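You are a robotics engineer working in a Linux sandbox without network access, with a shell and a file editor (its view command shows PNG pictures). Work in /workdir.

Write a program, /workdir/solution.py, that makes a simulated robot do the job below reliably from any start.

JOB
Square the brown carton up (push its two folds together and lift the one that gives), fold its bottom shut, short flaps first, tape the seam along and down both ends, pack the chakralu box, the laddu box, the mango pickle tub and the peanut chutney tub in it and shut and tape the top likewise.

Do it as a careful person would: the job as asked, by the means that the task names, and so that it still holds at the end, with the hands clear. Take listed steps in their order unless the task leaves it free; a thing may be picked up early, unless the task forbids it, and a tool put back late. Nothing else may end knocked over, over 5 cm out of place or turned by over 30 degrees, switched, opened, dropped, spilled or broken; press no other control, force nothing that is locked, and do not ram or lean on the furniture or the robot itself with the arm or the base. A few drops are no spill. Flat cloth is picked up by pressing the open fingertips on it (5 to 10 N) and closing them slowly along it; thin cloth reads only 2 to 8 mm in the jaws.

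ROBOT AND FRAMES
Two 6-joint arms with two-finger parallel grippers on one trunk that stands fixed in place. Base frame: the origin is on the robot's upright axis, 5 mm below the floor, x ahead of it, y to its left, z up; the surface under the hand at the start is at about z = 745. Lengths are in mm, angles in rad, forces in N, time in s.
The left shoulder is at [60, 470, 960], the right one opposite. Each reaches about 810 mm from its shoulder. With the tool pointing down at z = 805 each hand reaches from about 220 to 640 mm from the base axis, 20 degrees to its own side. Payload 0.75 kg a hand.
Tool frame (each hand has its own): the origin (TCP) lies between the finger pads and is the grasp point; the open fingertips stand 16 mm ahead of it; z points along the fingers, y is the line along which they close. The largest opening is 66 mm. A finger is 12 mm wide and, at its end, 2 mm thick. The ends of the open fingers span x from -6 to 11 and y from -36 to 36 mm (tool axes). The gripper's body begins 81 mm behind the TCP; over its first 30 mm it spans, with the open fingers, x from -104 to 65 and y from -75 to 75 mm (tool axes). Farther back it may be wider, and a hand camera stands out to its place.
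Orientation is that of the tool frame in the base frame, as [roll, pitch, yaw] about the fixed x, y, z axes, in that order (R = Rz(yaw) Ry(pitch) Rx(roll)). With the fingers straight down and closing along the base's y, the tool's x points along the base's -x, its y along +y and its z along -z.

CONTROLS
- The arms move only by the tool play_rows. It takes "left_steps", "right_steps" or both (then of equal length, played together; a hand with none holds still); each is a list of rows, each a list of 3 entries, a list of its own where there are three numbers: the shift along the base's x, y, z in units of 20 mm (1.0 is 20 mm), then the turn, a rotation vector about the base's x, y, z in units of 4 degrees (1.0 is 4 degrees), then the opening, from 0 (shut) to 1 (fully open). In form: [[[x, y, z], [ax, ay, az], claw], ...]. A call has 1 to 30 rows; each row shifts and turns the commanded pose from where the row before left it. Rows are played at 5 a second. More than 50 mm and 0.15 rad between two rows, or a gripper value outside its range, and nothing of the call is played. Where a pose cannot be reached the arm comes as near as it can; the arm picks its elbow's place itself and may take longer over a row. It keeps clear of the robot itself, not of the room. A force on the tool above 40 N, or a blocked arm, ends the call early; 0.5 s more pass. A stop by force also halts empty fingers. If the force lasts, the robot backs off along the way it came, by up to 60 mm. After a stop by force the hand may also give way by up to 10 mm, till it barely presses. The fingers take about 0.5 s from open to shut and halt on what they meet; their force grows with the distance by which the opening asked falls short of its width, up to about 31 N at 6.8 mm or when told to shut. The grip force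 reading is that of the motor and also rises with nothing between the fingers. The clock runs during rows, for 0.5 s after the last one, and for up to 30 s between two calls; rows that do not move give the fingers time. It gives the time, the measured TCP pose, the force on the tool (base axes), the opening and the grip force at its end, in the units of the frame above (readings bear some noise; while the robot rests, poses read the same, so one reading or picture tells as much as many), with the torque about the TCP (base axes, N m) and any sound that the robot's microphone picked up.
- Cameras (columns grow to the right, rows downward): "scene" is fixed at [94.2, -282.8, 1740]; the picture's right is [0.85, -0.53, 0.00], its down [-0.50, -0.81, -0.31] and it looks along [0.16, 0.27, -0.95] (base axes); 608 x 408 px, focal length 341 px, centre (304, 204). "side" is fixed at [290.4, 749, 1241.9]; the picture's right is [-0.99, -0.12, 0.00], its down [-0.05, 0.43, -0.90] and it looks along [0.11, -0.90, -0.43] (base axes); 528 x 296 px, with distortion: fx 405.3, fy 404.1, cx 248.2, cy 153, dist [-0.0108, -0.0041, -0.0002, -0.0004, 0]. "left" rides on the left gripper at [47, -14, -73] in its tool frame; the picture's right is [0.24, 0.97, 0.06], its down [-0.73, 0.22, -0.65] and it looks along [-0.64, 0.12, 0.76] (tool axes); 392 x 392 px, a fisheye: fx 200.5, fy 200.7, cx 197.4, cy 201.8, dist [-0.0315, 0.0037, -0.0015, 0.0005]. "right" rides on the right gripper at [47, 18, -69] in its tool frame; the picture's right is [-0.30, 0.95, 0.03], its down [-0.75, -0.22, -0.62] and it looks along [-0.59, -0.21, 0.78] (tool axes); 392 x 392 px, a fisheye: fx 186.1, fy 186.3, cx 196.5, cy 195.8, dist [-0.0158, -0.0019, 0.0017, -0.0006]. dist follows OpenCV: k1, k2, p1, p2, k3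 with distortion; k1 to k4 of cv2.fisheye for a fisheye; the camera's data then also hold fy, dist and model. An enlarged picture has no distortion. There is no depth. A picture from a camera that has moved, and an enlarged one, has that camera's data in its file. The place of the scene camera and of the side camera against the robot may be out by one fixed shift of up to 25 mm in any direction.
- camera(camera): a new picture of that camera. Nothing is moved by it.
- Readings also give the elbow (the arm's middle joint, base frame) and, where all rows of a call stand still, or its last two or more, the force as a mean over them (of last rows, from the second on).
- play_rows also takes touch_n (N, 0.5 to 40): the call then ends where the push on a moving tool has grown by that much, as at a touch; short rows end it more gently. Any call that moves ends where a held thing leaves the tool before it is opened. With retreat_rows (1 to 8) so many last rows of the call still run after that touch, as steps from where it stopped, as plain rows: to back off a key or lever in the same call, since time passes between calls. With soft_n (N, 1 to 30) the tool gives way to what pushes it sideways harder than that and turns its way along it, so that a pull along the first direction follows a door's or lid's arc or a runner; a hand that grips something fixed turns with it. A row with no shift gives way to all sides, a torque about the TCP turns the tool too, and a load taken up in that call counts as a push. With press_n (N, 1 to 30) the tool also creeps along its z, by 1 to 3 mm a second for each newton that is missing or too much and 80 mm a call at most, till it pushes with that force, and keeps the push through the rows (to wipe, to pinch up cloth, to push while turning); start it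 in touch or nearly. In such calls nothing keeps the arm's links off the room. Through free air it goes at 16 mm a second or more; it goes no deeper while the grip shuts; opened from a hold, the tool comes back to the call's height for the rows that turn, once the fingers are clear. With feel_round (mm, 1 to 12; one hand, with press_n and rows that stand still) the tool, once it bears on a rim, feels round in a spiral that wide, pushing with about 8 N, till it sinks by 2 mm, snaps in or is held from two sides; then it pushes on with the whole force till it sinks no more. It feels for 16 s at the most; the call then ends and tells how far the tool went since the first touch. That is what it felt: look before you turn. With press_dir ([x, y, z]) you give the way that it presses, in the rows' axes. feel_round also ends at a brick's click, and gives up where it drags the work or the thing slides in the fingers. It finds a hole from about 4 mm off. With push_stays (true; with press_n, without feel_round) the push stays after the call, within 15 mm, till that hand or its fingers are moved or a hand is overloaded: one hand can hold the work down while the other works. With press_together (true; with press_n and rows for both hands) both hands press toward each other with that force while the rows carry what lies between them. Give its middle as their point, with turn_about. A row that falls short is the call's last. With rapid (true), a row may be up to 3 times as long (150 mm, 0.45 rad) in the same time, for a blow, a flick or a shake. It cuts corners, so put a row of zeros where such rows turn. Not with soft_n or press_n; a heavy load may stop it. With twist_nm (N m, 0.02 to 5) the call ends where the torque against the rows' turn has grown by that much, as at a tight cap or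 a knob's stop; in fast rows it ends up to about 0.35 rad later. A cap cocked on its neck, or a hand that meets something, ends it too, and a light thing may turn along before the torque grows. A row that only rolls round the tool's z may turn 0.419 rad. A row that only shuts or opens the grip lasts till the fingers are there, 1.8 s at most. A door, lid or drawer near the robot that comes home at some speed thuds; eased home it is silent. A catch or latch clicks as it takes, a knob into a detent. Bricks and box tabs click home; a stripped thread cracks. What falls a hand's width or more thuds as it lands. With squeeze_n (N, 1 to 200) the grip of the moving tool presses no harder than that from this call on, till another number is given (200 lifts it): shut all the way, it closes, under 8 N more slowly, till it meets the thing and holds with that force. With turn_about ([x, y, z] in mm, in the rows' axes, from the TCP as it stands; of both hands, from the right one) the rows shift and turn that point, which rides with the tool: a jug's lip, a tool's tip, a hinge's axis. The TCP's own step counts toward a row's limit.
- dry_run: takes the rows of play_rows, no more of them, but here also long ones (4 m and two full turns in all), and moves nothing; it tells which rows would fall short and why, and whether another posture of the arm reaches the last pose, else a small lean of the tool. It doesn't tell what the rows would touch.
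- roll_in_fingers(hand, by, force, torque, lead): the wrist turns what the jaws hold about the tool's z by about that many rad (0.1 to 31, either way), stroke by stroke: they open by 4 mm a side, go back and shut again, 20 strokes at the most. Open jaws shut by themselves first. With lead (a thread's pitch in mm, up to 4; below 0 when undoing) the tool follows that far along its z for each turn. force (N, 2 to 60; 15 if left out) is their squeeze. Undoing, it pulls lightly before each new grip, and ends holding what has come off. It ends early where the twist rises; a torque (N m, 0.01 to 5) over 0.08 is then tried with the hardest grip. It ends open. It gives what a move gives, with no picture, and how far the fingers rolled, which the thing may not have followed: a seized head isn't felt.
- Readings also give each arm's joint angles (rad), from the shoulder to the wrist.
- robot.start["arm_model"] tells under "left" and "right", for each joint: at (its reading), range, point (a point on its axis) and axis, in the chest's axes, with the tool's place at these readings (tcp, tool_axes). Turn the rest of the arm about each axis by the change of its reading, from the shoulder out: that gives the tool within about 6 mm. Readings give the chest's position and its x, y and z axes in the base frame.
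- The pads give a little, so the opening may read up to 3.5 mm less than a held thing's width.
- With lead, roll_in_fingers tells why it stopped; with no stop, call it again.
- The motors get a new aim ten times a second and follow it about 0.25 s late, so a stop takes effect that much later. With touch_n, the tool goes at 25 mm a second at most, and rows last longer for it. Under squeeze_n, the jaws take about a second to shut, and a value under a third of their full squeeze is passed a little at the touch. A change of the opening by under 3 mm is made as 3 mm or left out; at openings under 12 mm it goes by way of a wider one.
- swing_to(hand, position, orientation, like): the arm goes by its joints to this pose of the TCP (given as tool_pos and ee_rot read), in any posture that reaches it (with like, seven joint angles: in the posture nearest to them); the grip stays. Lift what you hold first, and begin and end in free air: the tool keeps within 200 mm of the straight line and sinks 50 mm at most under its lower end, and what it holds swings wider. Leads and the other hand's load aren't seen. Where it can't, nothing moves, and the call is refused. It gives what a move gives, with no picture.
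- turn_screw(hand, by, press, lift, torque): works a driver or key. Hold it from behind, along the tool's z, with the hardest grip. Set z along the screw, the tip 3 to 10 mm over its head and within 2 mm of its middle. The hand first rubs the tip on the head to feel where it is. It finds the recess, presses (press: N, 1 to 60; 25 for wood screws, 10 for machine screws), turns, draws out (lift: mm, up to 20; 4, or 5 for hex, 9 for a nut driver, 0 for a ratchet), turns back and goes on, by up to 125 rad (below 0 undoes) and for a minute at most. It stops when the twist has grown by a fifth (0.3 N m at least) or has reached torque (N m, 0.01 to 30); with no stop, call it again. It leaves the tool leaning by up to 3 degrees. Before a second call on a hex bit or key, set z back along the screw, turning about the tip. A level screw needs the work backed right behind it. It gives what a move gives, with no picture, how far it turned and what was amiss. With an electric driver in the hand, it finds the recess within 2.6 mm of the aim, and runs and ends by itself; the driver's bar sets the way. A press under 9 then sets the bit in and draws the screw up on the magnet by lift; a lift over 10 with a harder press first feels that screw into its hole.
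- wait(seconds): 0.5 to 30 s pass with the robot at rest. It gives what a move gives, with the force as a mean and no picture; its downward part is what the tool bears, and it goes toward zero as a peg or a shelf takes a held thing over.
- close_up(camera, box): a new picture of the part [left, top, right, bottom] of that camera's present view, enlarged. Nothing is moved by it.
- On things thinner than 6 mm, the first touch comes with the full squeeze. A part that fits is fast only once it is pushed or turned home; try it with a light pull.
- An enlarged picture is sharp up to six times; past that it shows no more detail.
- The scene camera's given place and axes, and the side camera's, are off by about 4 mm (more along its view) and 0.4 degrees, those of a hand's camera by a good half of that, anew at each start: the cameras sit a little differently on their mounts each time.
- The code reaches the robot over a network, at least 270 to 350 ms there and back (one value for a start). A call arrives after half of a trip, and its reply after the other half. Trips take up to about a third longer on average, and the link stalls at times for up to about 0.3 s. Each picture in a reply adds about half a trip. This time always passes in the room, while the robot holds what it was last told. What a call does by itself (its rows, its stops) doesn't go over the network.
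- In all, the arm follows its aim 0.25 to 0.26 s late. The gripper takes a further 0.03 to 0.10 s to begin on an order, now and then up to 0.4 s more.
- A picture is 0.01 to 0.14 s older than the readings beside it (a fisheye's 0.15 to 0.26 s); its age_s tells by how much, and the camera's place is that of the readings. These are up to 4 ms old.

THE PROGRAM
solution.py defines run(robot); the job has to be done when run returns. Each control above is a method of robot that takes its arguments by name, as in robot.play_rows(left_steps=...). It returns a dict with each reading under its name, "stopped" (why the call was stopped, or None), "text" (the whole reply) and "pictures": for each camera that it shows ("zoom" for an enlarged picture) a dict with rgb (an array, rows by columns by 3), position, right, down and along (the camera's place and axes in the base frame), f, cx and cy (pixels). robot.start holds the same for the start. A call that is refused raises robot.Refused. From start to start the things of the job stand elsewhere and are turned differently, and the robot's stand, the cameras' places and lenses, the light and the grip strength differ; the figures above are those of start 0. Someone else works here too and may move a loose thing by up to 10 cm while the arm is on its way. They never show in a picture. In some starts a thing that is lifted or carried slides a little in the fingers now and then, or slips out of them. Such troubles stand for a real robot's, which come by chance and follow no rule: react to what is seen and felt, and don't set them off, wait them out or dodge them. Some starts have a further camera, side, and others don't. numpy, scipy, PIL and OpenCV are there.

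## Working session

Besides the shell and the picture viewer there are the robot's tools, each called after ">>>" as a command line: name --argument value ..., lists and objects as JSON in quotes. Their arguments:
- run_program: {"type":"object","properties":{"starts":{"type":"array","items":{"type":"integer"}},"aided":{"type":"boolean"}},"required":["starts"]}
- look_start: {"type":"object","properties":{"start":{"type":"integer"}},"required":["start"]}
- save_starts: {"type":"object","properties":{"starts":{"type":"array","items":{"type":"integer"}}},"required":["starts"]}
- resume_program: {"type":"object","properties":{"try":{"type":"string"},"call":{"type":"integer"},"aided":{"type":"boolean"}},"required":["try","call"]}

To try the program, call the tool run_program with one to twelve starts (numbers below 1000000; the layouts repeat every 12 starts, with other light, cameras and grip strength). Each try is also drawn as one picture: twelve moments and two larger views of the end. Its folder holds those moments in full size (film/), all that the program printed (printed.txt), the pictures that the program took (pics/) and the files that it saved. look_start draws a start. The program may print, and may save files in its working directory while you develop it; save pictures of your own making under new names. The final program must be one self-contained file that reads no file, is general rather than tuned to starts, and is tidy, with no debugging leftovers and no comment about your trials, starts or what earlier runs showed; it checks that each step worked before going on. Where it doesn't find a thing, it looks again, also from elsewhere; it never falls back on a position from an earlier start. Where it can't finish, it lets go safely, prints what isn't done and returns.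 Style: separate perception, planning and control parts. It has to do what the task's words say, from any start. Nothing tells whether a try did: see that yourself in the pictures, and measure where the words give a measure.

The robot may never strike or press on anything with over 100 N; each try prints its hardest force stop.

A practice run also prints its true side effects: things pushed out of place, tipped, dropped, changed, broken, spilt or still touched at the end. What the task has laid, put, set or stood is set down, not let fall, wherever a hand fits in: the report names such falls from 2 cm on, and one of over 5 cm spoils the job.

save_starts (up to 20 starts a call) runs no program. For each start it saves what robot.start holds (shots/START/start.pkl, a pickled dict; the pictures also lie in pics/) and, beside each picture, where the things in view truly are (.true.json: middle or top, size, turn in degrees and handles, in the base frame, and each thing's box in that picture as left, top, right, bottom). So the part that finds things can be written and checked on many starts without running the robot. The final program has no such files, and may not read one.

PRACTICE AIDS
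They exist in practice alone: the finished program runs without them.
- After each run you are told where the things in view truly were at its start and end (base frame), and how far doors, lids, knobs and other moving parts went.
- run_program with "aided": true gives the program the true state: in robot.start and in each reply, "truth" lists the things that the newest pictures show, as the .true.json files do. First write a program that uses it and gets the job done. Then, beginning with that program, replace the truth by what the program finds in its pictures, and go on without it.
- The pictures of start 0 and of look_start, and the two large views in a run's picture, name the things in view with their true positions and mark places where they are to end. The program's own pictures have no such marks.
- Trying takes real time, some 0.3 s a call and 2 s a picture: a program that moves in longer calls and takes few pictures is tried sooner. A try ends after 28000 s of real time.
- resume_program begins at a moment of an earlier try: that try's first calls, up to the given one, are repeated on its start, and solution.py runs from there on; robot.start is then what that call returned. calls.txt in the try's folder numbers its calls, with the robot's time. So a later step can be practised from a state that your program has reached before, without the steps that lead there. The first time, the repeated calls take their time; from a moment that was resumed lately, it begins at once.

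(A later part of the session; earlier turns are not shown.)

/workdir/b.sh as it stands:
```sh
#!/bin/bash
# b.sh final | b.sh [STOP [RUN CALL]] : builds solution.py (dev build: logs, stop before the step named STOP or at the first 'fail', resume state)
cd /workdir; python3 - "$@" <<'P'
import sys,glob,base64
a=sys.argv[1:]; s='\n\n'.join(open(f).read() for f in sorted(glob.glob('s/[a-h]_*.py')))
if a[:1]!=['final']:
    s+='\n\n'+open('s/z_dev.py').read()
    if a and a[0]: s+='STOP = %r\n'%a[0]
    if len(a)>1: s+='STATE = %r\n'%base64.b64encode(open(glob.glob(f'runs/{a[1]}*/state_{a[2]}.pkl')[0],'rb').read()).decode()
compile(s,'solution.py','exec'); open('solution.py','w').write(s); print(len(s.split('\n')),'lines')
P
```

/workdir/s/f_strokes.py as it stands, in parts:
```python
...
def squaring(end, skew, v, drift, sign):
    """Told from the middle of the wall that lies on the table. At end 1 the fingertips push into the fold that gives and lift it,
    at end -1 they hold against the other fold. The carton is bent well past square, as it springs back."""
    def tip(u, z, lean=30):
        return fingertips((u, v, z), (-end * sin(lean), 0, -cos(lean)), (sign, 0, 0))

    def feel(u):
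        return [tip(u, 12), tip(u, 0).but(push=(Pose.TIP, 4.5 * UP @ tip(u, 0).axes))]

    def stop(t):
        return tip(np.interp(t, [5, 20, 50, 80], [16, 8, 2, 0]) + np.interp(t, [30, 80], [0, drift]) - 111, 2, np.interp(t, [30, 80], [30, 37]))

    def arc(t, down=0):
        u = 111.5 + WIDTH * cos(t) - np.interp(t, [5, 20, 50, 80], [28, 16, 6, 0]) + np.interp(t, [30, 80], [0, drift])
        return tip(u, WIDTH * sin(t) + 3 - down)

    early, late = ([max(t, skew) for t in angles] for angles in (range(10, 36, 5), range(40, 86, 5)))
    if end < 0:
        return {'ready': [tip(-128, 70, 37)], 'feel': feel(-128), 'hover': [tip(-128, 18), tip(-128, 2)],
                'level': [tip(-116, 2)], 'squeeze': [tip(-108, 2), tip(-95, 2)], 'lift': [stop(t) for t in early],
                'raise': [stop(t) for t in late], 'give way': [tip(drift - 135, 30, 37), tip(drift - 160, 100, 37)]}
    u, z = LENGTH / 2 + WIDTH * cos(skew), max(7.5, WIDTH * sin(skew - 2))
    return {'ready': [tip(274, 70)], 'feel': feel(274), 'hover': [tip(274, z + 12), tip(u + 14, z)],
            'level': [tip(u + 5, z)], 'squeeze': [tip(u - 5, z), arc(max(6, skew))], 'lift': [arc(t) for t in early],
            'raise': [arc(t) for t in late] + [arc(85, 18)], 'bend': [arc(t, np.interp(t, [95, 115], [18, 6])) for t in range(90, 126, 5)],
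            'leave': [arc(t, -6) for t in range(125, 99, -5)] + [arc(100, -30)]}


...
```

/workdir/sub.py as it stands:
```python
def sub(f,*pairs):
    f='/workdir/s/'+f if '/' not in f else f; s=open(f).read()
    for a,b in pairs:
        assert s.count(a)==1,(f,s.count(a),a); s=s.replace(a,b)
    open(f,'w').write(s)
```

```bash
cd /workdir && cat s/g_control.py s/z_dev.py
```

```text
# ======================================================================= control

class Hand:
    """One arm with its gripper: what is read of it, what it aims at, and the pose that the robot was last told."""
    FRICTION = np.radians([0.17, 0.48, 0.42, 0.16, 0.29, 0.18])
    FRICTION_PER_NM = np.radians([0.0, 0.093, 0.0, 0.1, 0.0, 0.0])
    SAG_PER_NM = np.radians([0.0, 0.175, 0.125, 0.52, 0.25, 0.9])
    GIVE_PER_NM = np.radians([0.45, 0.55, 0.42, 1.7, 0.9, 3.0])

    def __init__(self, name, side, start):
        self.name, self.side, self.nominal = name, side, Arm(side)
        self.read(start)
        camera = View(start['pictures'][name])
        self.calibration = Calibration(side, self.reading.inner(Frame(camera.origin, camera.axes)))
        self.aim, self.grip, self.held, self.weight = self.joints, min(1.0, self.width / OPENING), None, 0.0
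        self.told = self.nominal.tool(self.joints - 0.77 * self.SAG_PER_NM * self.arm.own_torques(self.joints))
        self.slack, self.bias = np.zeros(6), np.zeros(6)

    def read(self, reply):
        self.reading = Frame(reply[self.name + '_tool_pos'], Rotation.from_euler('xyz', reply[self.name + '_ee_rot']).as_matrix())
        self.width, coarse = reply[self.name + '_gripper_width'], np.delete(reply[self.name + '_joint angles'], 2)
        fine = self.nominal.posture(self.reading, coarse)
        self.joints = fine if fine is not None and np.abs(fine - coarse).max() < 0.01 else coarse

    @property
    def arm(self):
        return self.calibration.arm

    @property
    def tool(self):
        return self.arm.tool(self.joints)

    @property
    def goal(self):
        return self.arm.tool(self.aim)

    def balls(self, postures=None):
        postures = self.joints if postures is None else postures
        return self.arm.balls(postures, self.width, self.held.balls()) if self.held else self.arm.balls(postures, self.grip * OPENING)

    def solve(self, pose, near):
        q = self.arm.posture(pose, near)
        return None if q is None or self.arm.margin(q) < 0.03 else q

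    def braced(self, pose, near):
        """The pose to aim at, so that the soft arm stands at the given one while its push acts."""
        q = pose.push and self.solve(pose, near)
        if q is None:
            return pose
        tool = self.arm.tool(q - self.GIVE_PER_NM * self.arm.torques(q, pose.point(pose.push[0]), pose.axes @ pose.push[1]))
        return Pose(tool.origin, tool.axes, pose.grip)

    def command(self, q):
        """Aims at a posture. What the robot is to be told makes up for the joints' sag and friction."""
        self.slack = np.clip(self.slack + (q - self.aim) / math.radians(0.12), -1, 1)
        self.aim, own = q, self.arm.own_torques(q)
        load = self.arm.torques(q, self.goal.point(self.held.point(self.held.MASS)), -UP * self.weight) if self.held else 0.0
        friction = self.FRICTION + self.FRICTION_PER_NM * np.abs(own + load)
        self.told = self.nominal.tool(q + friction * self.slack - self.SAG_PER_NM * own - self.GIVE_PER_NM * load - self.bias)


class Rig:
    """Moves the two arms."""
    PARKED = np.radians([-30, -50, 140, 0, 80, 0])
    ROWS = 30

    def __init__(self, robot):
        self.robot, self.heard = robot, ''
        self.hands = [Hand('left', 1, robot.start), Hand('right', -1, robot.start)]
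        self.room = Room(self.hands)

    def call(self, control, moving, **arguments):
        """Makes one call and takes its readings. Fails if the moving hands were stopped."""
        try:
            reply = getattr(self.robot, control)(**arguments)
        except self.robot.Refused as refusal:
            reply = dict(self.robot.wait(seconds=0.5), stopped=str(refusal))
        self.heard += reply.get('heard') or ''
        for hand in self.hands:
            hand.read(reply)
        if reply['stopped'] or 'out of reach' in reply['text']:
            for hand in moving:
                hand.told, hand.aim = hand.reading, hand.joints
            raise Failed(reply['stopped'] or 'a pose was out of reach')

    def wait(self, seconds=0.5):
        self.call('wait', [], seconds=seconds)

    def play(self, paths, **options):
        """Plays a list of (posture, grip) for each hand, five a second."""
        count, rows = max(map(len, paths.values())), {hand: [] for hand in paths}
        size = math.ceil(count / math.ceil(count / (self.ROWS - 4)))
        for k in range(count):
            before = {hand: hand.told for hand in paths}
            for hand, path in paths.items():
                q, hand.grip = path[min(k, len(path) - 1)]
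                hand.command(q)
            parts = max(before[hand].strides(hand.told, 48, 8.3) for hand in paths)
            for hand in paths:
                shift, turn = hand.told.origin - before[hand].origin, np.degrees(rotvec(hand.told.axes @ before[hand].axes.T))
                rows[hand] += [[(shift / 20 / parts).tolist(), (turn / 4 / parts).tolist(), float(hand.grip)]] * parts
            if len(rows[hand]) >= size or k == count - 1:
                self.call('play_rows', paths, **{hand.name + '_steps': rows[hand] for hand in paths}, **options)
                rows = {hand: [] for hand in paths}

    def trace(self, poses, speed, turn=30):
        """Takes each hand straight through its list of poses, all in step, at up to so many mm and degrees a second."""
        paths, last = {hand: [(hand.aim, hand.grip)] for hand in poses}, {hand: hand.goal for hand in poses}
        for k in range(max(map(len, poses.values()))):
            ends = {hand: hand.braced(own[min(k, len(own) - 1)], paths[hand][-1][0]) for hand, own in poses.items()}
            strides = max(last[hand].strides(end, speed / 5, turn / 5) for hand, end in ends.items())
            for hand, path in paths.items():
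                for pose in last[hand].towards(ends[hand], strides):
                    path.append((hand.solve(pose, path[-1][0]), pose.grip))
                    if path[-1][0] is None:
                        raise Failed(f'a pose is out of reach of the {hand.name} hand')
            last = ends
        self.play({hand: path[1:] for hand, path in paths.items()})

    def perform(self, ways, phase, speed, turn=30):
        self.trace({way.hand: way.poses(phase) for way in ways if phase in way.phases}, speed, turn)

    def arrive(self, ways, phase, speed, within):
        """Performs a phase in free air, and again with a corrected aim till the tools end within so many mm of their poses."""
        starts = {way: Pose(way.hand.goal.origin, way.hand.goal.axes, way.hand.grip) for way in ways}
        self.perform(ways, phase, speed)
        for _ in range(2):
            ways = [way for way in ways if math.dist(way.hand.tool.origin, way.hand.goal.origin) > within]
            for way in ways:
                way.hand.bias = way.hand.bias + np.clip(way.hand.joints - way.hand.aim, -0.03, 0.03)
            if ways:
                self.trace({way.hand: [starts[way]] * 2 + way.poses(phase) for way in ways}, speed)

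    def jaws(self, hand, grip, **options):
        self.play({hand: [(hand.aim, grip)] * 3}, **options)

    def swing(self, hand, q):
        """Goes by the joints, as is needed to pass a straight wrist or elbow. It also sets the robot's own commanded pose anew."""
        hand.command(q)
        orientation = Rotation.from_matrix(hand.told.axes).as_euler('xyz')
        self.call('swing_to', [hand], hand=hand.name, position=hand.told.origin.tolist(), orientation=orientation.tolist(), like=np.insert(q, 2, 0).tolist())

    def travel(self, hand, goal, grip=None):
        """Takes one arm to a posture by a free way. Its jaws are set while it is parked."""
        if grip not in (None, hand.grip):
            self.park(hand)
            hand.grip = grip
        hand.bias, corners, path = np.zeros(6), [hand.aim] + self.room.route(hand, goal), []
        for a, b in zip(corners, corners[1:]):
            strides = max(2, math.ceil(np.degrees(np.abs(b - a) * vec(1.8, 1.8, 1.4, 1, 1, 1)).max() / (4.5 if hand.held else 6)))
            path += list(np.linspace(a, b, strides + 1)[1:])
        while path:
            straight = [abs(q[4]) < 0.2 or q[2] < 0.4 for q in path]
            count = next((k for k, flag in enumerate(straight) if flag != straight[0]), len(path))
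            if straight[0]:
                count = min(count + 1, len(path))
                self.swing(hand, path[count - 1])
            else:
                self.play({hand: [(q, hand.grip) for q in path[:count]]})
            if np.abs(hand.joints - hand.aim).max() > 0.3:
                hand.aim = hand.joints
                raise Failed(f'the {hand.name} arm took another posture than planned')
            path = path[count:]

    def park(self, *hands):
        """Takes the arms out of the scene camera's view."""
        for hand in hands or sorted(self.hands, key=lambda hand: -hand.tool.origin[2]):
            if np.abs(hand.aim - self.PARKED).max() > 1e-6:
                self.travel(hand, self.PARKED)

    def back_off(self, hand):
        self.play({hand: [(q, hand.grip) for q in self.room.escape(hand)]})
import pickle as _pk, io as _io, time as _time, traceback as _tb, base64 as _b64, types as _ty
np.set_printoptions(precision=1, suppress=True, linewidth=200)
_LOG = open('log.txt', 'w'); STATE = None; STOP = None; D = {}
def log(*a):
    print('#%d' % D['spy'].n, *a, file=_LOG); _LOG.flush()
PANELS = [f'{s} bottom flap' for s in ('front', 'right', 'back', 'left')] + ['brown carton', 'right wall', 'back wall', 'left wall'] + [f'{s} top flap' for s in ('front', 'right', 'back', 'left')]
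class Spy:
    def __init__(self, robot):
        self._r = robot; self.start = robot.start; self.Refused = robot.Refused; self.n = 0; self.T = {}; self.last = robot.start
        self.f = open('calls.pkl', 'wb'); self.dump('start', {}, robot.start)
    def dump(self, name, kw, r):
        d = {k: v for k, v in r.items() if k != 'pictures'}
        d['pictures'] = {c: {a: b for a, b in p.items() if a != 'rgb'} for c, p in r.get('pictures', {}).items()}
        _pk.dump((self.n, name, kw, d), self.f); self.f.flush()
        if r.get('truth'): self.T = {t['name'].replace('brown carton ', ''): t for t in r['truth']}
        if 't' in r: self.last = r
    def __getattr__(self, name):
        fn = getattr(self._r, name)
        def call(**kw):
            self.n += 1
            try: r = fn(**kw)
            except self.Refused as e: log('REFUSED', name, e); raise
            self.dump(name, kw, r)
            extra = [l for l in r['text'].split('\n') if not l.startswith(('left_', 'right_', 'chest', 't:', 'taken', 'stops so far')) and 'joints allow' not in l and 'of its own' not in l]
            if extra: log(name, ' | '.join(extra))
            return r
        return call
def true_thing(name, like):
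    T = D['spy'].T
    if name == 'carton':
        S = ('front', 'right', 'back', 'left'); sk = [T[k]['now'] for k in ('left wall', 'right wall') if k in T] + [180 - T[k]['now'] for k in ('back wall',) if k in T]
        k = [i for i, n in enumerate(PANELS) if n in T]
        if not sk or len(k) < 4: return None
        c = Carton((0, 0, 0), np.eye(3), sk[0]); c.flaps = np.array([[T.get(f'{s} {e} flap', {}).get('now', -1) for s in S] for e in ('bottom', 'top')], float)
        P = c.shape().centres[k]; Q = np.array([T[PANELS[i]]['centre'] for i in k], float)
        F = Rotation.align_vectors(Q - Q.mean(0), P - P.mean(0))[0].as_matrix(); c = c.but(origin=Q.mean(0) - F @ P.mean(0), axes=F)
        t = c if F[:, 2] @ like.axes[:, 2] > -0.3 else c.flipped()
    else:
        t = T.get(name.replace('tape gun', 'red tape gun'))
        if t is None: return None
        t = Frame(t['centre'], rot(UP, t['yaw'])).but(tilt=t.get('tilt', 0))
    return t.moved(*D.get('conv', (0, 0)))
def tell(name, c):
    t = true_thing(name, c); out = [name.split()[0], c.origin, '%.1f' % c.yaw]
    if name == 'carton': out += ['roll', c.roll, 'skew %.0f' % c.skew]
    if t is not None:
        out += ['| err', c.origin - t.origin, '%.1f' % wrap(c.yaw - t.yaw, c.period or 1e-9)]
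        out += ['roll', t.roll, 'tip %.0f' % math.degrees(math.asin(t.axes[2, 0])), 'skew %.0f' % t.skew, t.flaps.round().astype(int).tolist()] if name == 'carton' else ['tilt', t.tilt]
    return out
def hook(cls, name):
    def deco(fn):
        old = getattr(cls, name); new = lambda *a, **k: fn(old, *a, **k); new.__name__ = name; setattr(cls, name, new)
    return deco
_fit = fit
def fit(*a, **k):
    r = _fit(*a, **k); D.setdefault('fits', []).append(r[1].sum(0).tolist()); D['x'] = r[0]; return r
@hook(Eyes, 'locate')
def _(old, e, name, tries, reach, span):
    D['fits'] = []; ok = old(e, name, tries, reach, span); best = max(D['fits'], key=lambda f: f[0] / (f[1] + 10), default=None)
    log('  see', *(tell(name, e.room.things[name]) if ok else [name, 'NOT FOUND']), best, 'r%d' % reach); return ok
for _n in ('flap_angles', 'moved_things', 'taped'):
    @hook(Eyes, _n)
    def _(old, e, *a):
        r = old(e, *a)
        if r != []: log('  ', old.__name__, r)
        return r
def true_gun(guess):
    g = D['spy'].T['red tape gun']; gc = np.array(g['centre']); h = np.array(g['handles'][0])
    def res(x):
        A = from_rotvec(x) @ guess
        cands = [math.degrees(math.atan2(A[1, k], A[0, k])) for k in (0, 1)]
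        yaw = min(((c - g['yaw'] + 90) % 180 - 90 for c in cands), key=abs) if abs(A[2, 0]) > 0.7 else (cands[0] - g['yaw'] + 90) % 180 - 90
        return np.r_[gc + A @ vec(-93.7, -17.7, 0) - h, 0.02 * yaw, np.degrees(np.arccos(A[2, 2])) - g.get('tilt', 0), 3 * x]
    return Gun(gc, from_rotvec(least_squares(res, np.zeros(3)).x) @ guess).moved(*D.get('conv', (0, 0)))
@hook(Eyes, 'held_gun')
def _(old, e, hand):
    D['fits'] = []
    try: r = old(e, hand)
    finally: log('  held gun', D['x'], D['fits'])
    g = hand.tool.outer(r)
    if 'red tape gun' in D['spy'].T: log('    roller err', (g.point(Gun.ROLLER) - true_gun(g.axes).point(Gun.ROLLER)) @ e.room.things['carton'].axes)
    return r
@hook(Way, 'hemmed')
def _(old, w, g):
    old(w, g); w.why = getattr(w, 'why', {}) | {k.split()[0]: round(float(x)) for k, x in g.items() if x < 8}
@hook(Worker, 'approach')
def _(old, job, plan):
    ways = old(job, plan); log(' at', list(ways[0].phases)[1:4], *['%s %s %.2f' % (w.hand.name[0], w.why or '', w.ease) for w in ways]); return ways
@hook(Rig, 'perform')
def _(old, rig, ways, phase, *a):
    try: old(rig, ways, phase, *a)
    finally:
        out = []
        for w in ways:
            h = w.hand
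            if phase not in w.phases: continue
            out += [h.name[0], (h.tool.origin - w.poses(phase)[-1].origin) @ w.frame.axes, 'F%.0f w%.0f' % (np.linalg.norm(D['spy'].last[h.name + '_ft_force']), h.width)]
            if isinstance(h.held, Gun) and 'cut' in w.phases and 'red tape gun' in D['spy'].T: out += ['roller', w.frame.local(true_gun(h.tool.outer(h.held).axes).point(Gun.ROLLER))]
        c = rig.room.things.get('carton'); t = c and true_thing('carton', c)
        if t is not None and 'reach' not in ways[0].phases: out += ['| c', t.origin.round(), '%.0f' % t.yaw, t.roll, 'tip %.0f' % math.degrees(math.asin(t.axes[2, 0])), 'sk %.0f' % t.skew, t.flaps[0].round().astype(int).tolist()]
        log('    ', phase, *out)
class _P(_pk.Pickler):
    def persistent_id(self, o):
        if isinstance(o, Spy): return 'robot'
        if isinstance(o, (type, _ty.FunctionType)) and globals().get(o.__name__) is o: return o.__name__
class _U(_pk.Unpickler):
    def persistent_load(self, k): return D['spy'] if k == 'robot' else globals()[k]
class Enough(Exception): pass
@hook(Job, 'attempt')
def _(old, job, title, *a):
    n = D['spy'].n; log('==', title, 't', D['spy'].last.get('t'), 'wall %.0f cpu %.0f' % (_time.time() - D['t0'], _time.process_time()))
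    with open('state_%d.pkl' % n, 'wb') as f: _P(f).dump((job, n, D.get('conv')))
    if STOP and STOP in title: raise Enough()
    ok = old(job, title, *a)
    if 'calibrate' in title and ok:
        log('  ', D['fits'][-1], D['x'][4:], 'table %.1f' % job.room.table); t = true_thing('carton', job.carton)
        if t is not None: D['conv'] = job.carton.origin - t.origin, job.carton.yaw - t.yaw; log('  conv', *D['conv'])
    return ok
@hook(Job, 'recover')
def _(old, job):
    log('!! FAILED', _tb.format_exc().strip().split('\n')[-1])
    if STOP == 'fail': raise Enough()
    old(job)
def run(robot):
    D['spy'] = spy = Spy(robot); D['t0'] = _time.time()
    if STATE:
        job, spy.n, conv = _U(_io.BytesIO(_b64.b64decode(STATE))).load()
        if conv is not None: D['conv'] = conv
    else: job = Job(spy)
    try: job.do()
    except Enough: pass
    except Exception: log(_tb.format_exc()); raise
    log('== end t', spy.last.get('t'), 'wall %.0f' % (_time.time() - D['t0']))
```

```bash
cd /workdir && sed -n 1,230p s/h_job.py
```

```text
# =========================================================================== job

def station(x, y, yaw):
    return BASE.moved((x, y, 0), yaw)


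def best_of(plan, cases):
    """The ways that plan gives for the first of the cases that is good enough, or else for the best one."""
    best, best_merit, failure = None, -np.inf, Failed('there is no free place')
    for case in cases:
        try:
            ways = plan(*case)
        except Failed as error:
            failure = error
            continue
        merit = min(way.merit for way in ways)
        if merit > best_merit:
            best, best_merit = ways, merit
        if merit > 10:
            break
    if best is None:
        raise failure
    return best


class Worker:
    """What the steps of the job have in common: looking for things, getting at them, and moving them."""
    MIDDLE = station(412, -54, -56)

    def __init__(self, robot):
        self.rig = Rig(robot)
        self.room, (self.left, self.right) = self.rig.room, self.rig.hands
        self.eyes, self.things = Eyes(robot, self.room), self.room.things
        self.load, self.gun_home = None, None

    @property
    def carton(self):
        return self.things['carton']

    def nearest_hand(self, point):
        return min(self.rig.hands, key=lambda hand: math.dist(point, hand.arm.shoulder))

    def views_from(self, hand, postures):
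        """The joint readings and the hand camera's view in each of the postures."""
        views = []
        for posture in postures:
            self.rig.travel(hand, posture, 1.0)
            self.rig.wait()
            views.append((hand.joints, self.eyes.from_hand(hand)))
        self.rig.park(hand)
        return views

    def seek(self, name, *guesses):
        """Finds a thing: where it is guessed to be, else anywhere in the scene camera's view, else with the hands' cameras."""
        if self.eyes.find(name, *guesses):
            return
        self.rig.park(*(hand for hand in self.rig.hands if not hand.held))
        if self.eyes.scan(name, guesses, self.eyes.tiles()) and self.eyes.find(name, self.things[name]):
            return
        for middle in [guesses[0].origin] + self.eyes.TILES:
            hand = next((self.rig.hands[hand is self.left] for hand in self.rig.hands if hand.held), self.nearest_hand(middle))
            views = self.views_from(hand, self.room.viewpoints(hand, middle, 2, distances=(330, 400)))
            if self.eyes.scan(name, guesses, [(middle, view) for _, view in views]):
                return
        raise Failed(f'the {name} is nowhere to be seen')

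    def look_round(self):
        """Finds again whatever seems to have moved, and tells whether anything has."""
        before = dict(self.things)
        for name in self.eyes.moved_things():
            self.seek(name, self.things[name])
        moved = [name for name, thing in before.items() if not self.things[name].near(thing, 8, 4)]
        if 'tape gun' in moved and before['tape gun'].near(self.gun_home, 20, 10):
            self.gun_home = self.things['tape gun']
        return bool(moved)

    def approach(self, plan):
        """Takes the hands to the beginning of the ways that plan gives. What is in the way is set aside first."""
        for _ in range(6):
            ways = plan()
            blockers = sorted(name for way in ways for name in way.blockers)
            if blockers:
                self.set_aside(blockers[0], ways)
                continue
            for way in ways:
                self.rig.travel(way.hand, way.path[0], way.poses('ready')[0].grip)
            if not self.look_round():
                return ways
        raise Failed('the way could not be cleared')

    def grasp(self, name, plan):
        """Shuts a hand on a thing after a close look at it, by a way that is told in the thing's frame."""
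        for _ in range(3):
            way, = self.approach(plan)
            hand = way.hand
            self.rig.wait()
            if not self.eyes.locate(name, [(self.eyes.from_hand(hand), way.frame)], 20, 9):
                self.rig.park()
                self.seek(name, way.frame)
            elif self.things[name].near(way.frame, 10, 6):
                break
        else:
            raise Failed(f'the {name} was not seen under the hand')
        way.frame = thing = self.things[name]
        self.rig.arrive([way], 'over', 50, within=1.5)
        self.rig.perform([way], 'reach', 40)
        self.rig.jaws(hand, 0.0, squeeze_n=thing.SQUEEZE)
        self.rig.wait()
        self.load, hand.held, hand.weight = (name, way), way.poses('reach')[0].inner(self.things.pop(name)), 0.0
        if abs(hand.width - thing.thickness) > 7:
            raise Failed(f'the jaws missed the {name}')
        hand.weight = 0.6 * thing.WEIGHT * (way.poses('lift')[-1].origin[2] > hand.goal.origin[2] + 10)
        self.rig.perform([way], 'lift', 55, 20)
        hand.weight /= 0.6
        return way

    def release(self):
        """Opens the jaws that hold the load, and takes it to rest where it is."""
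        name, way = self.load
        hand = way.hand
        thing = hand.tool.outer(hand.held)
        self.things[name] = thing.but(axes=rot(UP, thing.yaw)).rested(self.room.table)
        self.load, hand.held = None, None
        self.rig.jaws(hand, way.poses('ready')[0].grip)
        self.rig.jaws(hand, hand.grip, squeeze_n=200)

    def put_back(self):
        """Sets the load down where it was taken from."""
        name, way = self.load
        hand, poses = way.hand, way.poses('lift')
        strides = [hand.goal.strides(pose, 25, 10) for pose in poses]
        if min(strides) > 1:
            self.rig.travel(hand, hand.arm.posture(poses[-1], way.path[-1]))
        else:
            poses = poses[:1 + strides.index(1)]
        hand.weight *= 0.6
        self.rig.trace({hand: poses[::-1]}, 55, 20)
        self.release()
        self.rig.perform([way], 'ready', 60)
        self.rig.park()
        self.seek(name, self.things[name])

    def shift(self, name, goals):
        """Moves a loose thing to the first of the goals that suits. Goods are lifted a little; the gun is drawn over the table."""
        def plan(goal):
            thing = self.things[name]
            lift, hand = 55 * isinstance(thing, Good), self.nearest_hand(thing.origin)
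            return [self.room.choose(hand, thing, shifting, [thing.inner(goal)], [lift], grasps_of(thing), touching=[name], takes=thing)]

        way = self.grasp(name, lambda: best_of(plan, [(goal,) for goal in goals]))
        self.rig.perform([way], 'carry', 60)
        self.release()
        self.rig.perform([way], 'leave', 60)
        self.rig.park()
        self.seek(name, self.things[name], way.frame)

    def free_places(self, name, turns=(0,)):
        """Places to which a loose thing may go, nearest first. It comes no nearer to the table's edge than is known to be safe."""
        thing, solids = self.things[name], self.room.solids(name, 'table').values()
        places = (thing.moved(rot(UP, azimuth) @ X * distance, turn) for distance in range(0, 220, 30) for turn in turns
                  for azimuth in range(0, 360, 30 if distance else 360))
        return (place for place in places if place.origin[0] > min(thing.origin[0] - 1, 360)
                and min(solid.distance(place.rim()).min() for solid in solids) > (35 if isinstance(thing, Good) else 15))

    def set_aside(self, name, ways):
        if self.load:
            raise Failed(f'the {name} is in the way')
        swept = np.vstack([way.swept for way in ways])
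        self.rig.park()
        places = (place for place in self.free_places(name) if (place.solid().distance(swept[:, :3]) - swept[:, 3]).min() > 20
                  and np.linalg.norm((place.rim() - self.MIDDLE.origin)[:, :2], axis=1).min() > 240)
        self.shift(name, list(itertools.islice(places, 12)))

    def carry(self, goals):
        """Takes the carton between both hands to the first of the goals (station, roll about its length) that suits."""
        def plan(goal, roll, lift):
            stages = moving_carton(self.carton, goal, roll, lift)
            sweeps = np.insert(np.vstack([stage.rim() for stage in stages[2:]]), 3, 2.0, axis=1)
            pairs, ways = (0, 180, -20, 160, 20, 200, -40, 140, 40, 220)[:10 if roll or self.carton.roll else 2], []
            for hand in (self.right, self.left):
                leans = (0.24,) if roll or self.carton.roll or hand is self.left else (0.8, 1.2)
                ways.append(self.room.choose(hand, BASE, clasping, [stages], [-hand.side], pairs, leans, (0.2, 0.0), sweeps=sweeps))
            ways[0].stages = stages
            return ways

        ways = self.approach(lambda: best_of(plan, goals))
        first, *_, last = ways[0].stages
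        self.rig.perform(ways, 'press', 30)
        self.rig.perform(ways, 'carry', 40, 18)
        self.things['carton'] = last
        self.rig.perform(ways, 'leave', 30)
        self.seek('carton', last, first.but(origin=last.origin, axes=rot(UP, last.yaw - first.yaw) @ first.axes).rested(self.room.table), first)
        self.rig.park()

    def bring(self, goal):
        """Has the carton stand at a station, with the end that is to be worked on uppermost."""
        for _ in range(6):
            if self.carton.roll:
                rolls = (-90, 90) if abs(self.carton.roll) == 180 else (-self.carton.roll,)
                self.carry([(station(*place), roll, lift) for lift in (14, 48) for place in ROLLING for roll in rolls])
            elif goal is None or self.carton.near(goal, 12, 3.5):
                return
            else:
                self.carry([(goal, 0, 0)])
        raise Failed('the carton could not be brought to its place')


ROLLING = [(415, -30, -70), (415, -30, -80), (415, -30, -90), (440, -30, -80), (390, -30, -80)]


class Job(Worker):
    """The steps of the job. Each of them checks its result, and is tried anew if it fails."""
    TRIES = 4

    def __init__(self, robot):
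        super().__init__(robot)
        self.free_slots = [(column, row) for row in (1, -1) for column in (1, -1, 0)]
        self.todo = [('find the carton and calibrate the arms', self.calibrate), ('find the other things', self.survey),
                     ('square the carton up', self.square), *self.shutting('bottom'), ('turn the carton over', self.turn_over),
                     *((f'pack the {name}', self.pack, name) for name in GOODS), *self.shutting('top'), ('put the tape gun back', self.tidy)]

    def shutting(self, end):
        return [(f"fold the {end}'s short flaps", self.fold_short_flaps), (f"fold the {end}'s far flap", self.fold_far_flap),
                (f"fold the {end}'s near flap", self.fold_near_flap), (f'tape the {end}', self.tape)]

    def do(self):
        while self.todo and self.attempt(*self.todo[0]):
            self.todo.pop(0)
        print('Not done: ' + '; '.join(step[0] for step in self.todo) + '.' if self.todo else 'The carton is packed and taped.')
```

```bash
cd /workdir && sed -n 231,460p s/h_job.py
```

```text
    def attempt(self, title, step, *arguments):
        for _ in range(self.TRIES):
            try:
                step(*arguments)
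                return True
            except Failed as failure:
                print(f'Trying to {title}: {failure}.')
                self.recover()
        return False

    def recover(self):
        pass

    def calibrate(self):
        """Finds the flat carton, and from both hands' views of it how the arms, the cameras and the table truly stand."""
        self.rig.park()
        self.eyes.locate('leaflet', [(self.eyes.overhead(vec(720, 0, 850)[None], 420), Leaflet((690, 0, TABLE), rot(UP, -90)))], 280, 180)
        self.seek('carton', Carton(self.MIDDLE.origin, rot(UP, -90) @ rot(X, 90), 2).rested(TABLE))
        shots = {hand.calibration: self.views_from(hand, self.room.viewpoints(hand, self.carton.origin, 14)) for hand in self.rig.hands}
        (carton, offsets, calibrations), counts = calibrate(self.carton, self.eyes.around([self.carton], 40), shots)
        if counts[:, 0].sum() < 0.85 * counts[:, 1].sum():
            raise Failed('the views of the carton do not agree')
        self.things['carton'], self.eyes.offsets, self.room.table = carton, offsets, carton.solid().lowest()
        self.left.calibration, self.right.calibration = calibrations

    def survey(self):
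        if 'leaflet' in self.things:
            self.eyes.find('leaflet', self.things['leaflet'].rested(self.room.table))
        tiles = self.eyes.tiles()
        for name, thing in {'tape gun': Gun(BASE.origin, BASE.axes), **GOODS}.items():
            guess = self.MIDDLE.outer(thing).rested(self.room.table)
            self.seek(name, self.things[name] if self.eyes.scan(name, [guess], tiles) else guess)
        self.gun_home = self.things['tape gun']

    def square(self):
        def plan(v, drift):
            wall = station(*self.carton.point(-WIDTH / 2 * vec(cos(self.carton.skew), sin(self.carton.skew), 0))[:2], self.carton.yaw).moved(UP * self.room.table)
            return [self.room.choose(hand, wall, squaring, [-hand.side], [self.carton.skew], [v], [drift], (-1, 1), touching=('carton', 'table'))
                    for hand in self.rig.hands]

        def tip(way):
            return way.frame.local(way.hand.tool.point(Pose.TIP))

        def standing(skew, u):
            return ways[0].frame.outer(self.carton.but(origin=X * (u + WIDTH / 2 * cos(skew)), axes=rot(X, 90), skew=skew)).rested(self.room.table)

        rig = self.rig
        if self.carton.skew > 78:
            return
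        ways = self.approach(lambda: best_of(plan, itertools.product((-15, 15, -40, 40), (60, 30, 0))))
        rig.perform(ways, 'feel', 30)
        for way in ways:
            way.frame = way.frame.moved(UP * np.clip(tip(way)[2], -4, 4))
        rig.perform(ways, 'hover', 40)
        rig.arrive(ways, 'level', 20, within=0.6)
        rig.perform(ways, 'squeeze', 20)
        rig.perform(ways, 'lift', 40)
        rig.perform(ways, 'raise', 40)
        u = tip(ways[0])[0] + END
        self.things['carton'] = standing(88, u)
        rig.perform(ways, 'give way', 100)
        rig.park(self.left)
        rig.perform(ways, 'bend', 40)
        rig.perform(ways, 'leave', 30)
        rig.park()
        self.seek('carton', *(standing(skew, u) for skew in (88, 78, 98, 66, 50, 30, 2)))
        if self.carton.skew < 78:
            raise Failed('the carton has sprung back')

    def check_flaps(self, flaps, expected, least):
        self.things['carton'], before = self.carton.folded(flaps, expected), self.carton
        self.rig.park()
        self.seek('carton', self.carton, before)
        angles = self.eyes.flap_angles(*flaps)
        if min(angles) < least:
            self.things['carton'] = self.carton.folded(flaps, angles)
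            raise Failed('a flap has sprung back')
        self.things['carton'] = self.carton.folded(flaps, expected)

    def fold_short_flaps(self):
        """Folds both short flaps right in, and holds them there till they have lost their spring."""
        self.bring(self.MIDDLE)
        ways = self.approach(lambda: [self.room.choose(hand, self.carton, folding_a_short_flap, [-hand.side], (1, -1), (0, 0.15, -0.15, 0.3, -0.3))
                                      for hand in self.rig.hands])
        self.rig.perform(ways, 'fold', 30)
        self.rig.wait(25)
        self.rig.perform(ways, 'leave', 30)
        self.check_flaps([LEFT, RIGHT], 80, least=68)

    def fold_far_flap(self):
        rig = self.rig
        self.bring(self.MIDDLE)
        push, wedge = self.approach(lambda: [self.room.choose(self.left, self.carton, folding_the_far_flap, (1, -1), (0, -0.15, -0.3)),
                                             self.room.choose(self.right, self.carton, wedging_the_short_flaps)])
        rig.perform([wedge], 'lower', 50)
        rig.perform([wedge], 'wedge', 15)
        rig.jaws(self.right, 1.0)
        rig.perform([push], 'fold', 12)
        rig.jaws(self.right, 0.4)
        rig.perform([wedge], 'leave', 100)
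        rig.wait(15)
        rig.perform([push], 'leave', 40)
        self.check_flaps([FAR], 52, least=40)

    def fold_near_flap(self):
        rig = self.rig
        self.bring(self.MIDDLE)
        push, brace = ways = self.approach(lambda: [self.room.choose(self.right, self.carton, folding_the_near_flap, (1, -1)),
                                                    self.room.choose(self.left, self.carton, bracing_the_far_wall, (1, -1), (-0.45, -0.35))])
        rig.perform(ways, 'touch', 30)
        (stand,), outward, lean = brace.poses('touch'), self.carton.axes[:, 1], 0.0
        for pose in push.poses('fold'):
            lean = np.clip(lean + (self.left.tool.origin - stand.origin) @ outward, -3, 25)  # the soft arm must not yield
            rig.trace({self.right: [pose], self.left: [stand.moved(-lean * outward)]}, 8)
        rig.wait(15)
        rig.perform(ways, 'leave', 30)
        self.check_flaps([NEAR], 52, least=38)

    def take_gun(self):
        def lift(gun):
            return [self.room.choose(self.right, gun, lifting_the_gun, (1, -1), (0, 30, -30), (0, -60, 60, -120), (0, -60, 60), touching=['tape gun'], takes=gun)]

        def handy(gun):
            try:
                return lift(gun)[0].ease > 0.1
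            except Failed:
                return False

        if not handy(self.things['tape gun']):
            self.shift('tape gun', list(itertools.islice(filter(handy, self.free_places('tape gun', (0, 15, -15, 30, -30))), 6)))
        self.grasp('tape gun', lambda: lift(self.things['tape gun']))

    def lay_tape(self):
        """Makes one pass with the gun. Tells whether the tape was heard to come off the roll all the way."""
        def rips(phase):
            before = self.rig.heard.count('rip')
            self.rig.perform([roller], phase, 20, 12)
            return self.rig.heard.count('rip') - before

        roller, holder = self.approach(lambda: [self.room.choose(self.right, self.carton, taping, [self.right.held]),
                                                self.room.choose(self.left, self.carton, holding_the_flaps_down, (1, -1))])
        self.rig.perform([holder], 'hold', 30)
        shut = self.carton.folded([NEAR, RIGHT, FAR, LEFT], 90)
        if not self.eyes.locate('carton', [(self.eyes.around([shut], 40), shut)], 25, 8):
            raise Failed('the flaps did not go down')
        self.right.held = self.eyes.held_gun(self.right)
        roller = Way(self.right, self.carton, taping(self.right.held))
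        right_end, first_half = rips('right end'), rips('first half')
        if first_half < 2:
            raise Failed('the tape did not take')
        self.rig.perform([holder], 'give way', 35)
        second_half, left_end = rips('second half'), rips('left end')
        self.rig.perform([roller], 'cut', 40, 15)
        self.rig.perform([holder], 'leave', 80)
        return min(right_end, left_end) >= 3 and first_half + second_half >= 9

    def is_taped(self):
        if not self.eyes.taped(self.eyes.around([self.carton]), [(u, 0, LONG_HINGE + CARD / 2) for u in range(-102, 103, 6)]):
            return False
        for hand in self.rig.hands:
            end = -hand.side
            postures = self.room.viewpoints(hand, self.carton.point((end * END, 0, 30)), 1, self.carton.yaw + 90 + 90 * end + vec(0, -25, 25), (25, 40), (150, 190))
            for _, view in self.views_from(hand, postures):
                if not self.eyes.taped(view, [(end * END, 0, z) for z in range(8, 45, 6)]):
                    return False
        return True

    def tape(self):
        self.bring(self.MIDDLE)
        self.take_gun()
        if not self.lay_tape():
            self.rig.park(self.left)
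            self.lay_tape()
        self.rig.park(self.left)
        self.put_back()
        self.seek('carton', self.carton)
        if not self.is_taped():
            raise Failed('the tape does not run all the way')

    def turn_over(self):
        if self.carton.flaps[0].any():
            self.things['carton'] = self.carton.flipped()
        self.bring(None)

    def pack(self, name):
        good = self.things[name]
        hand = self.nearest_hand(good.origin)

        def plan(column, row):
            way = self.room.choose(hand, self.carton, putting_in, [good], [hand.side], [column], [row])
            way.slot = column, row
            return [way]

        def put():
            return best_of(plan, [slot for slot in self.free_slots if good.is_tub == (slot[0] == 0)])

        self.bring(station(407, 80 * hand.side, 4 * hand.side - 90) if good.is_tub else station(403, 37 * hand.side, 10 * hand.side - 90))
        put()
        self.grasp(name, lambda: [self.room.choose(hand, self.things[name], picking_up, grasps_of(good), touching=[name])])
        way, = self.approach(put)
        self.rig.perform([way], 'lower', 40)
        if abs(hand.width - good.thickness) > 7:
            raise Failed(f'the {name} has slipped')
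        self.release()
        self.rig.trace({hand: [pose.but(grip=1.0) for pose in way.poses('lower')[::-1]]}, 60)
        del self.things[name]
        self.free_slots = [slot for slot in self.free_slots if slot != way.slot and not slot[0] == way.slot[0] != 0]
        self.rig.park()
        self.seek('carton', self.carton)

    def tidy(self):
        self.look_round()
        if not self.things['tape gun'].near(self.gun_home, 20, 10):
            self.shift('tape gun', [self.gun_home])
        if not self.things['tape gun'].near(self.gun_home, 30, 18):
            raise Failed('the tape gun is not where it was')


def run(robot):
    Job(robot).do()
```

```bash
cd /workdir && ls src old old/* && grep -n "def square" -A48 src/job.py | cut -c1-200
```

```text
old:
src1
src2

old/src1:
cam.py
ctl.py
dev.py
e1.py
e_gun.py
e_long.py
e_out.py
e_shift.py
e_short.py
e_sq.py
e_t1.py
e_tape1.py
e_tape2.py
eg.py
kin.py
model.py
plan.py
rig0.py

old/src2:
cam.py
ctl.py
dev.py
e1.py
e_chain.py
e_gun.py
e_long.py
e_out.py
e_shift.py
e_short.py
e_sq.py
e_t1.py
e_tape1.py
e_tape2.py
eg.py
job.py
kin.py
model.py
plan.py
rig0.py
things.py
truth.py

src:
cam.py
ctl.py
dev.py
e1.py
e_chain.py
e_gun.py
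e_long.py
e_out.py
e_shift.py
e_short.py
e_sq.py
e_t1.py
e_tape1.py
e_tape2.py
eg.py
job.py
kin.py
model.py
plan.py
rig0.py
things.py
truth.py
```

```bash
cd /workdir && cat fk.py && cat nl.py && cat sub.py
```

```text
# kinematic stand-in for the whole job: python3 fk.py [-v] LAYOUT...
from nl import *
V='-v' in sys.argv
_hem=Way.hemmed; SEEN=[]
def hem(w,g):
    _hem(w,g); w.why=getattr(w,'why',{})|{k.split()[0]:round(float(x)) for k,x in g.items() if x<8}; SEEN.append(w); del SEEN[:-300]
Way.hemmed=hem
_ch=Room.choose
def ch(room,*a,**k):
    SEEN.clear()
    try: return _ch(room,*a,**k)
    except Failed as e: raise Failed(str(e)+str([(w.why,round(w.ease,2)) for w in sorted(SEEN,key=lambda w:-w.gap)[:1]]))
Room.choose=ch
class Fake:
    class Refused(Exception): pass
    def __init__(s,i):
        s.start=pickle.load(open(f'/workdir/shots/{i}/start.pkl','rb')); s.r={k:v for k,v in s.start.items() if k!='pictures'}|dict(stopped=None,text=''); s.n=0; s.t=0
    def bind(s,job): s.job=job; s.h={h.name:h for h in job.rig.hands}; s.told={n:h.told for n,h in s.h.items()}; s.w={}
    def put(s,h,near=None):
        H=s.h[h]; old=np.delete(s.r[h+'_joint angles'],2); q=H.nominal.posture(s.told[h],old if near is None else near)
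        if q is None or H.arm.margin(q)<0: print('   OUT OF REACH',h,s.told[h].origin); return
        s.r[h+'_joint angles']=np.insert(q,2,0)
    def done(s,t):
        for h,H in s.h.items():
            if np.abs(np.delete(s.r[h+'_joint angles'],2)-H.aim).max()>0.2: print('   POSTURE',h)
            T=H.nominal.tool(H.aim); s.r.update({h+'_tool_pos':T.origin,h+'_ee_rot':Rotation.from_matrix(T.axes).as_euler('xyz'),h+'_joint angles':np.insert(H.aim,2,0)})
        s.n+=1; s.t+=t+0.35; return dict(s.r,heard='rip '*5)
    def play_rows(s,**kw):
        for h in s.h:
            for d,w,g in kw.get(h+'_steps',[]):
                n=len(kw[h+'_steps']); assert n<=30 and np.linalg.norm(d)<=2.5 and np.linalg.norm(w)*4<=8.59
                s.told[h]=Frame(s.told[h].origin+np.array(d)*20,from_rotvec(np.radians(w)*4)@s.told[h].axes); s.put(h)
                if g>0: s.w[h]=0
                elif 'squeeze_n' in kw: s.w[h]=21 if kw['squeeze_n']>100 else 53
                s.r[h+'_gripper_width']=max(66*g,s.w.get(h,0))
        return s.done(n/5+0.5)
    def swing_to(s,hand,position,orientation,like):
        s.told[hand]=Frame(position,Rotation.from_euler('xyz',orientation).as_matrix()); s.put(hand,np.delete(like,2)); return s.done(2)
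    def wait(s,seconds): return s.done(seconds)
def world(i):
    T=truths(i); c=flat_truth(T); table=c.solid().lowest(); W={'carton':c}
    ex=json.load(open('/workdir/extra.json')).get(str(i),{}); T=ex|T
    for n,g in {'tape gun':Gun(BASE.origin,BASE.axes),**GOODS}.items():
        t=T[n.replace('tape','red tape')]; W[n]=g.moved(t['centre'],t['yaw']).rested(table)
    t=T['carton leaflet']; l=Leaflet(t['centre'],rot(UP,t['yaw'])); W['leaflet']=l.moved(-l.axes[:,1]*81).rested(table)
    return W,table
def setup(i):
    r=Fake(i); job=Job(r); r.bind(job); W,table=world(i); E=job.eyes
    def find(name,*g):
        if name=='carton' and job.todo[0][0].startswith('find'): g=[W[name]]
        job.things[name]=g[0]; return True
    def locate(name,tries,reach,span): job.things[name]=W[name] if reach>200 else tries[0][1]; return True
    E.find=find; E.locate=locate; E.overhead=E.around=E.from_hand=lambda *a:None; E.moved_things=lambda:[]; E.flap_angles=lambda *f:[80]*len(f); E.taped=lambda *a:True; E.held_gun=lambda h:h.held
    import nl; nl.calibrate=lambda c,s,shots:((c,np.zeros(6),list(shots)),np.ones((1,2)))
    job.TRIES=1
    return r,job
def short(n): return n.split()[0]
if __name__=='__main__':
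  for i in [int(a) for a in sys.argv[1:] if a.isdigit()]:
    r,job=setup(i); t0=time.time(); print('== layout',i); ap=job.approach; sa=job.shift; bad=[]
    def approach(plan):
        t=time.time(); ways=ap(plan); m=min(w.merit for w in ways)
        if V or m<9 or time.time()-t>15: print('  ',job.todo[0][0],list(ways[0].phases)[1:3],*['%s %s ease %.2f'%(w.hand.name[0],w.why or '',w.ease) for w in ways],job.carton.origin[:2].round(),round(job.carton.yaw),job.carton.roll,'%.0fs'%(time.time()-t))
        return ways
    def shift(n,g):
        a=job.things[n]; sa(n,g); print('   shifted',n,a.origin[:2].round(),job.things[n].origin[:2].round(),round(job.things[n].yaw-a.yaw),'for',job.todo[0][0])
    job.approach=approach; job.shift=shift
    while job.todo and job.attempt(*job.todo[0]): job.todo.pop(0)
    print('FAILED' if job.todo else '','   calls',r.n,'robot time %.0f'%r.t,'cpu %.0f'%(time.time()-t0))
# offline helpers on the new code base
import sys, json, pickle, glob, os, time
for _f in sorted(glob.glob('/workdir/s/[a-h]_*.py')): exec(compile(open(_f).read(), _f, 'exec'))
from PIL import Image
np.set_printoptions(precision=1,suppress=True,linewidth=200)
def log(*a): pass
def pic(f):
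    d=json.load(open(f[:-4]+'.json')); d['rgb']=np.array(Image.open(f).convert('RGB')); return d
def calls(run):
    out=[]
    with open(run+'/calls.pkl','rb') as f:
        while True:
            try: out.append(pickle.load(f))
            except EOFError: break
    return out
def truths(i):
    T={}
    for f in glob.glob(f'/workdir/shots/{i}/pics/*.true.json'):
        for t in json.load(open(f))['things']: T[t['name'].replace('brown carton ','')]=t
    for c in calls(f'/workdir/runs/073_start{i}'):
        for t in c[3].get('truth') or []: T[t['name'].replace('brown carton ','')]=t
    return T
PANELS=[f'{s} bottom flap' for s in('front','right','back','left')]+['brown carton','right wall','back wall','left wall']+[f'{s} top flap' for s in('front','right','back','left')]
def flat_truth(T):
    c=Carton((400,0,750),rot(UP,-90)@rot(X,90),2); k=[i for i,n in enumerate(PANELS) if n in T]; b=np.array([T[PANELS[i]]['centre'] for i in k])
    x=least_squares(lambda x:(c.moved(x[:3],x[3]).shape().centres[k]-b).ravel(),np.zeros(4)).x
    return c.moved(x[:3],x[3])
def draw(view,*things,gain=90):
    im=np.clip(view.rgb*gain,0,255).astype(np.uint8).copy()
    for t in things:
        s=t.shape(); m=s.marks(t.grain/2); p=s.at(m); p=p[s.hit(view.origin,p-view.origin)>0.999]
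        for u,ok in zip(view.project(p),view.sees(p)):
            if (u>=0).all() and (u<view.size).all(): im[int(u[1]),int(u[0])]=(0,255,255) if ok else (255,0,255)
    return im
def sheet(ims,cols=3,scale=1,f='v/m.png'):
    ims=[np.dstack([np.uint8(i*255)]*3) if i.ndim==2 else i for i in ims]
    w=max(i.shape[1] for i in ims); h=max(i.shape[0] for i in ims); M=np.zeros((h*-(-len(ims)//cols),w*cols,3),np.uint8)
    for k,i in enumerate(ims): M[k//cols*h:k//cols*h+i.shape[0],k%cols*w:k%cols*w+i.shape[1]]=i
    Image.fromarray(cv2.resize(M,None,fx=scale,fy=scale,interpolation=cv2.INTER_AREA)).save('/workdir/'+f)
def lastrun(k=1): return sorted(glob.glob('/workdir/runs/*'),key=os.path.getmtime)[-k]
GRID=np.array([(x,y,740.) for x in range(320,640,15) for y in range(-500,450,15)])
def readq(r,h):
    A=Arm(1 if h=='left' else -1); q=np.delete(np.array(r[h+'_joint angles'],float),2)
    return A.posture(Frame(r[h+'_tool_pos'],Rotation.from_euler('xyz',r[h+'_ee_rot']).as_matrix()),q)
def pictures(run):
    "(call number, camera, picture, last readings, last truth) of each picture that the program took"
    fs=[f for f in sorted(glob.glob(run+'/pics/*.png'),key=lambda f:int(os.path.basename(f).split('_')[0])) if '/000_' not in f]; out=[]; C=calls(run)
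    if not os.path.exists(run+'/pics/000_scene.png'): fs=fs[len(C[0][3]['pictures']):]
    for n,name,kw,r in C:
        if 'left_tool_pos' in r: last=r
        if name in('camera','close_up'):
            p=dict(next(iter(r['pictures'].values())),file=fs[len(out)]); out.append((n,kw['camera'],p,last,{t['name'].replace('brown carton ',''):t for t in r.get('truth') or []}))
    return out
_G={}
def view_of(p,cam='scene'):
    f=os.path.dirname(p['file'])+f'/000_{cam}.png'
    if not os.path.exists(f): f=f'/workdir/runs/073_start11/pics/000_{cam}.png'
    if f not in _G: _G[f]=View(pic(f)).grey(GRID)
    return View(dict(p,rgb=np.array(Image.open(p['file']).convert('RGB'))),_G[f])
def true_carton(T,up=UP):
    S=('front','right','back','left'); sk=[T[k]['now'] for k in('left wall','right wall') if k in T]+[180-T[k]['now'] for k in('back wall',) if k in T]
    k=[i for i,n in enumerate(PANELS) if n in T]
    if not sk or len(k)<4: return None
    c=Carton((0,0,0),np.eye(3),sk[0]); c.flaps=np.array([[T.get(f'{s} {e} flap',{}).get('now',0) for s in S] for e in('bottom','top')],float)
    P=c.shape().centres[k]; Q=np.array([T[PANELS[i]]['centre'] for i in k],float)
    F=Rotation.align_vectors(Q-Q.mean(0),P-P.mean(0))[0].as_matrix(); c=c.but(origin=Q.mean(0)-F@P.mean(0),axes=F)
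    return c if F[:,2]@up>-0.3 else c.flipped()
def sub(f,*pairs):
    f='/workdir/s/'+f if '/' not in f else f; s=open(f).read()
    for a,b in pairs:
        assert s.count(a)==1,(f,s.count(a),a); s=s.replace(a,b)
    open(f,'w').write(s)
```

```bash
cd /workdir && tail -32 src/e_sq.py | cut -c1-200; tail -22 runs/020_start11/log.txt | cut -c1-200; ls runs/074_start11
```

```text
    robot, rig = boot(robot); L, Rt = rig.hands
    F = rot(UP, -79.4); o = vec(446, 51, 741.8); u, v = F[:, 0], F[:, 1]
    dz = {-1: 0.35, 1: 2.96}
    def tip(pu, pz, side, lean=30):
        d = -side * u * math.sin(math.radians(lean)) - UP * math.cos(math.radians(lean))
        R = tool_axes(d, -u)
        return o + u * pu - 15 * v + UP * (pz + dz[side]) - d * 16, R, 0.0
    def where(tag):
        log(tag, *[x for h, s in ((L, -1), (Rt, 1)) for x in (F.T @ (h.pose[0] + 16 * h.pose[1][:, 2] - o) - UP * dz[s], h.force)])
    def look(tag):
        where(tag); zoom(robot, 'side', o + u * 50 + 70 * UP, 170); cshow(robot)
    rig.move({L: tip(-128, 80, -1), Rt: tip(274, 80, 1)})
    zl, zr = 2, 7.5
    rig.move({L: tip(-128, zl, -1), Rt: tip(274, zr, 1)}, speed=60)
    rig.arrive({L: tip(-116, zl, -1), Rt: tip(265, zr, 1)}, speed=20, within=0.5); where('level')
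    rig.move({L: tip(-108, zl, -1), Rt: tip(255, zr, 1)}, speed=20); where('touch')
    rig.move({L: tip(-95, zl, -1), Rt: tip(232, zr + 12, 1)}, speed=20); where('squeezed')
    def arc(t, down=0):
        s = np.interp(t, [5, 20, 50, 80], [28, 16, 6, 0]); a = math.radians(t)
        return tip(shift(t) + 110 + 150 * math.cos(a) + 1.5 - s, 150 * math.sin(a) + 3 - down, 1)
    shift = lambda t: np.interp(t, [30, 80], [0, 60])
    def stop(t):
        return tip(shift(t) - 111 + np.interp(t, [5, 20, 50, 80], [16, 8, 2, 0]), zl, -1, np.interp(t, [30, 80], [30, 37]))
    ts = np.arange(10, 86, 5)
    rig.trace({Rt: [arc(a) for a in ts], L: [stop(a) for a in ts]}, speed=40); look('arc 85')
    rig.move({Rt: arc(85, 18)}, speed=40); where('pressed')
    rig.trace({L: [tip(-90, 30, -1), tip(-220, 120, -1)]}); look('left off')
    mark(rig, 'sq')
    rig.trace({Rt: [arc(a, np.interp(a, [95, 115], [18, 6])) for a in range(90, 126, 5)]}, speed=40); look('125')
    rig.trace({Rt: [arc(a, -6) for a in (125, 120, 115, 110, 105, 100)] + [arc(100, -30)]}, speed=30); look('off')
    rig.wait(10); look('later')
    mark(rig, 'open')
150 [-219.5  -14.6  122. ] [10.3 -3.8 -4.6] [ 42.2  -0.3 111.5] [-10.1 -16.2  20.3]
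    carton  [458.0, 15.0, 744.0] -79.0 0 walls 135 45 bottom 0 0 0 0 top 0 0? 0 0
off [-219.5  -14.6  122. ] [10.  -4.3 -4.1] [210.3 -15.2 144.3] [13.8  6.6 -1.2]
    carton  [459.0, -5.0, 744.0] -79.0 0 walls 87 92 bottom 0 0 0 0 top 0 0? 0 0
later [-219.6  -14.5  122. ] [ 9.8 -4.  -4.2] [241.9 -15.8 183.4] [ 0.   0.9 -6.3]
    carton  [459.0, -5.0, 744.0] -79.0 0 walls 87 92 bottom 0 0 0 0 top 0? 0? 0 0
== mark open call 20
calls.pkl
calls.txt
film
film.png
log.txt
pics
printed.txt
solution.py
state_0.pkl
state_113.pkl
state_125.pkl
```

```bash
cd /workdir && python3 - <<'P'
from sub import sub
sub('f_strokes.py',("for t in range(90, 126, 5)]","for t in range(90, 141, 5)]"),("for t in range(125, 99, -5)]","for t in range(135, 99, -5)]"))
P
./b.sh fail 074 125
```

```text
1846 lines
```

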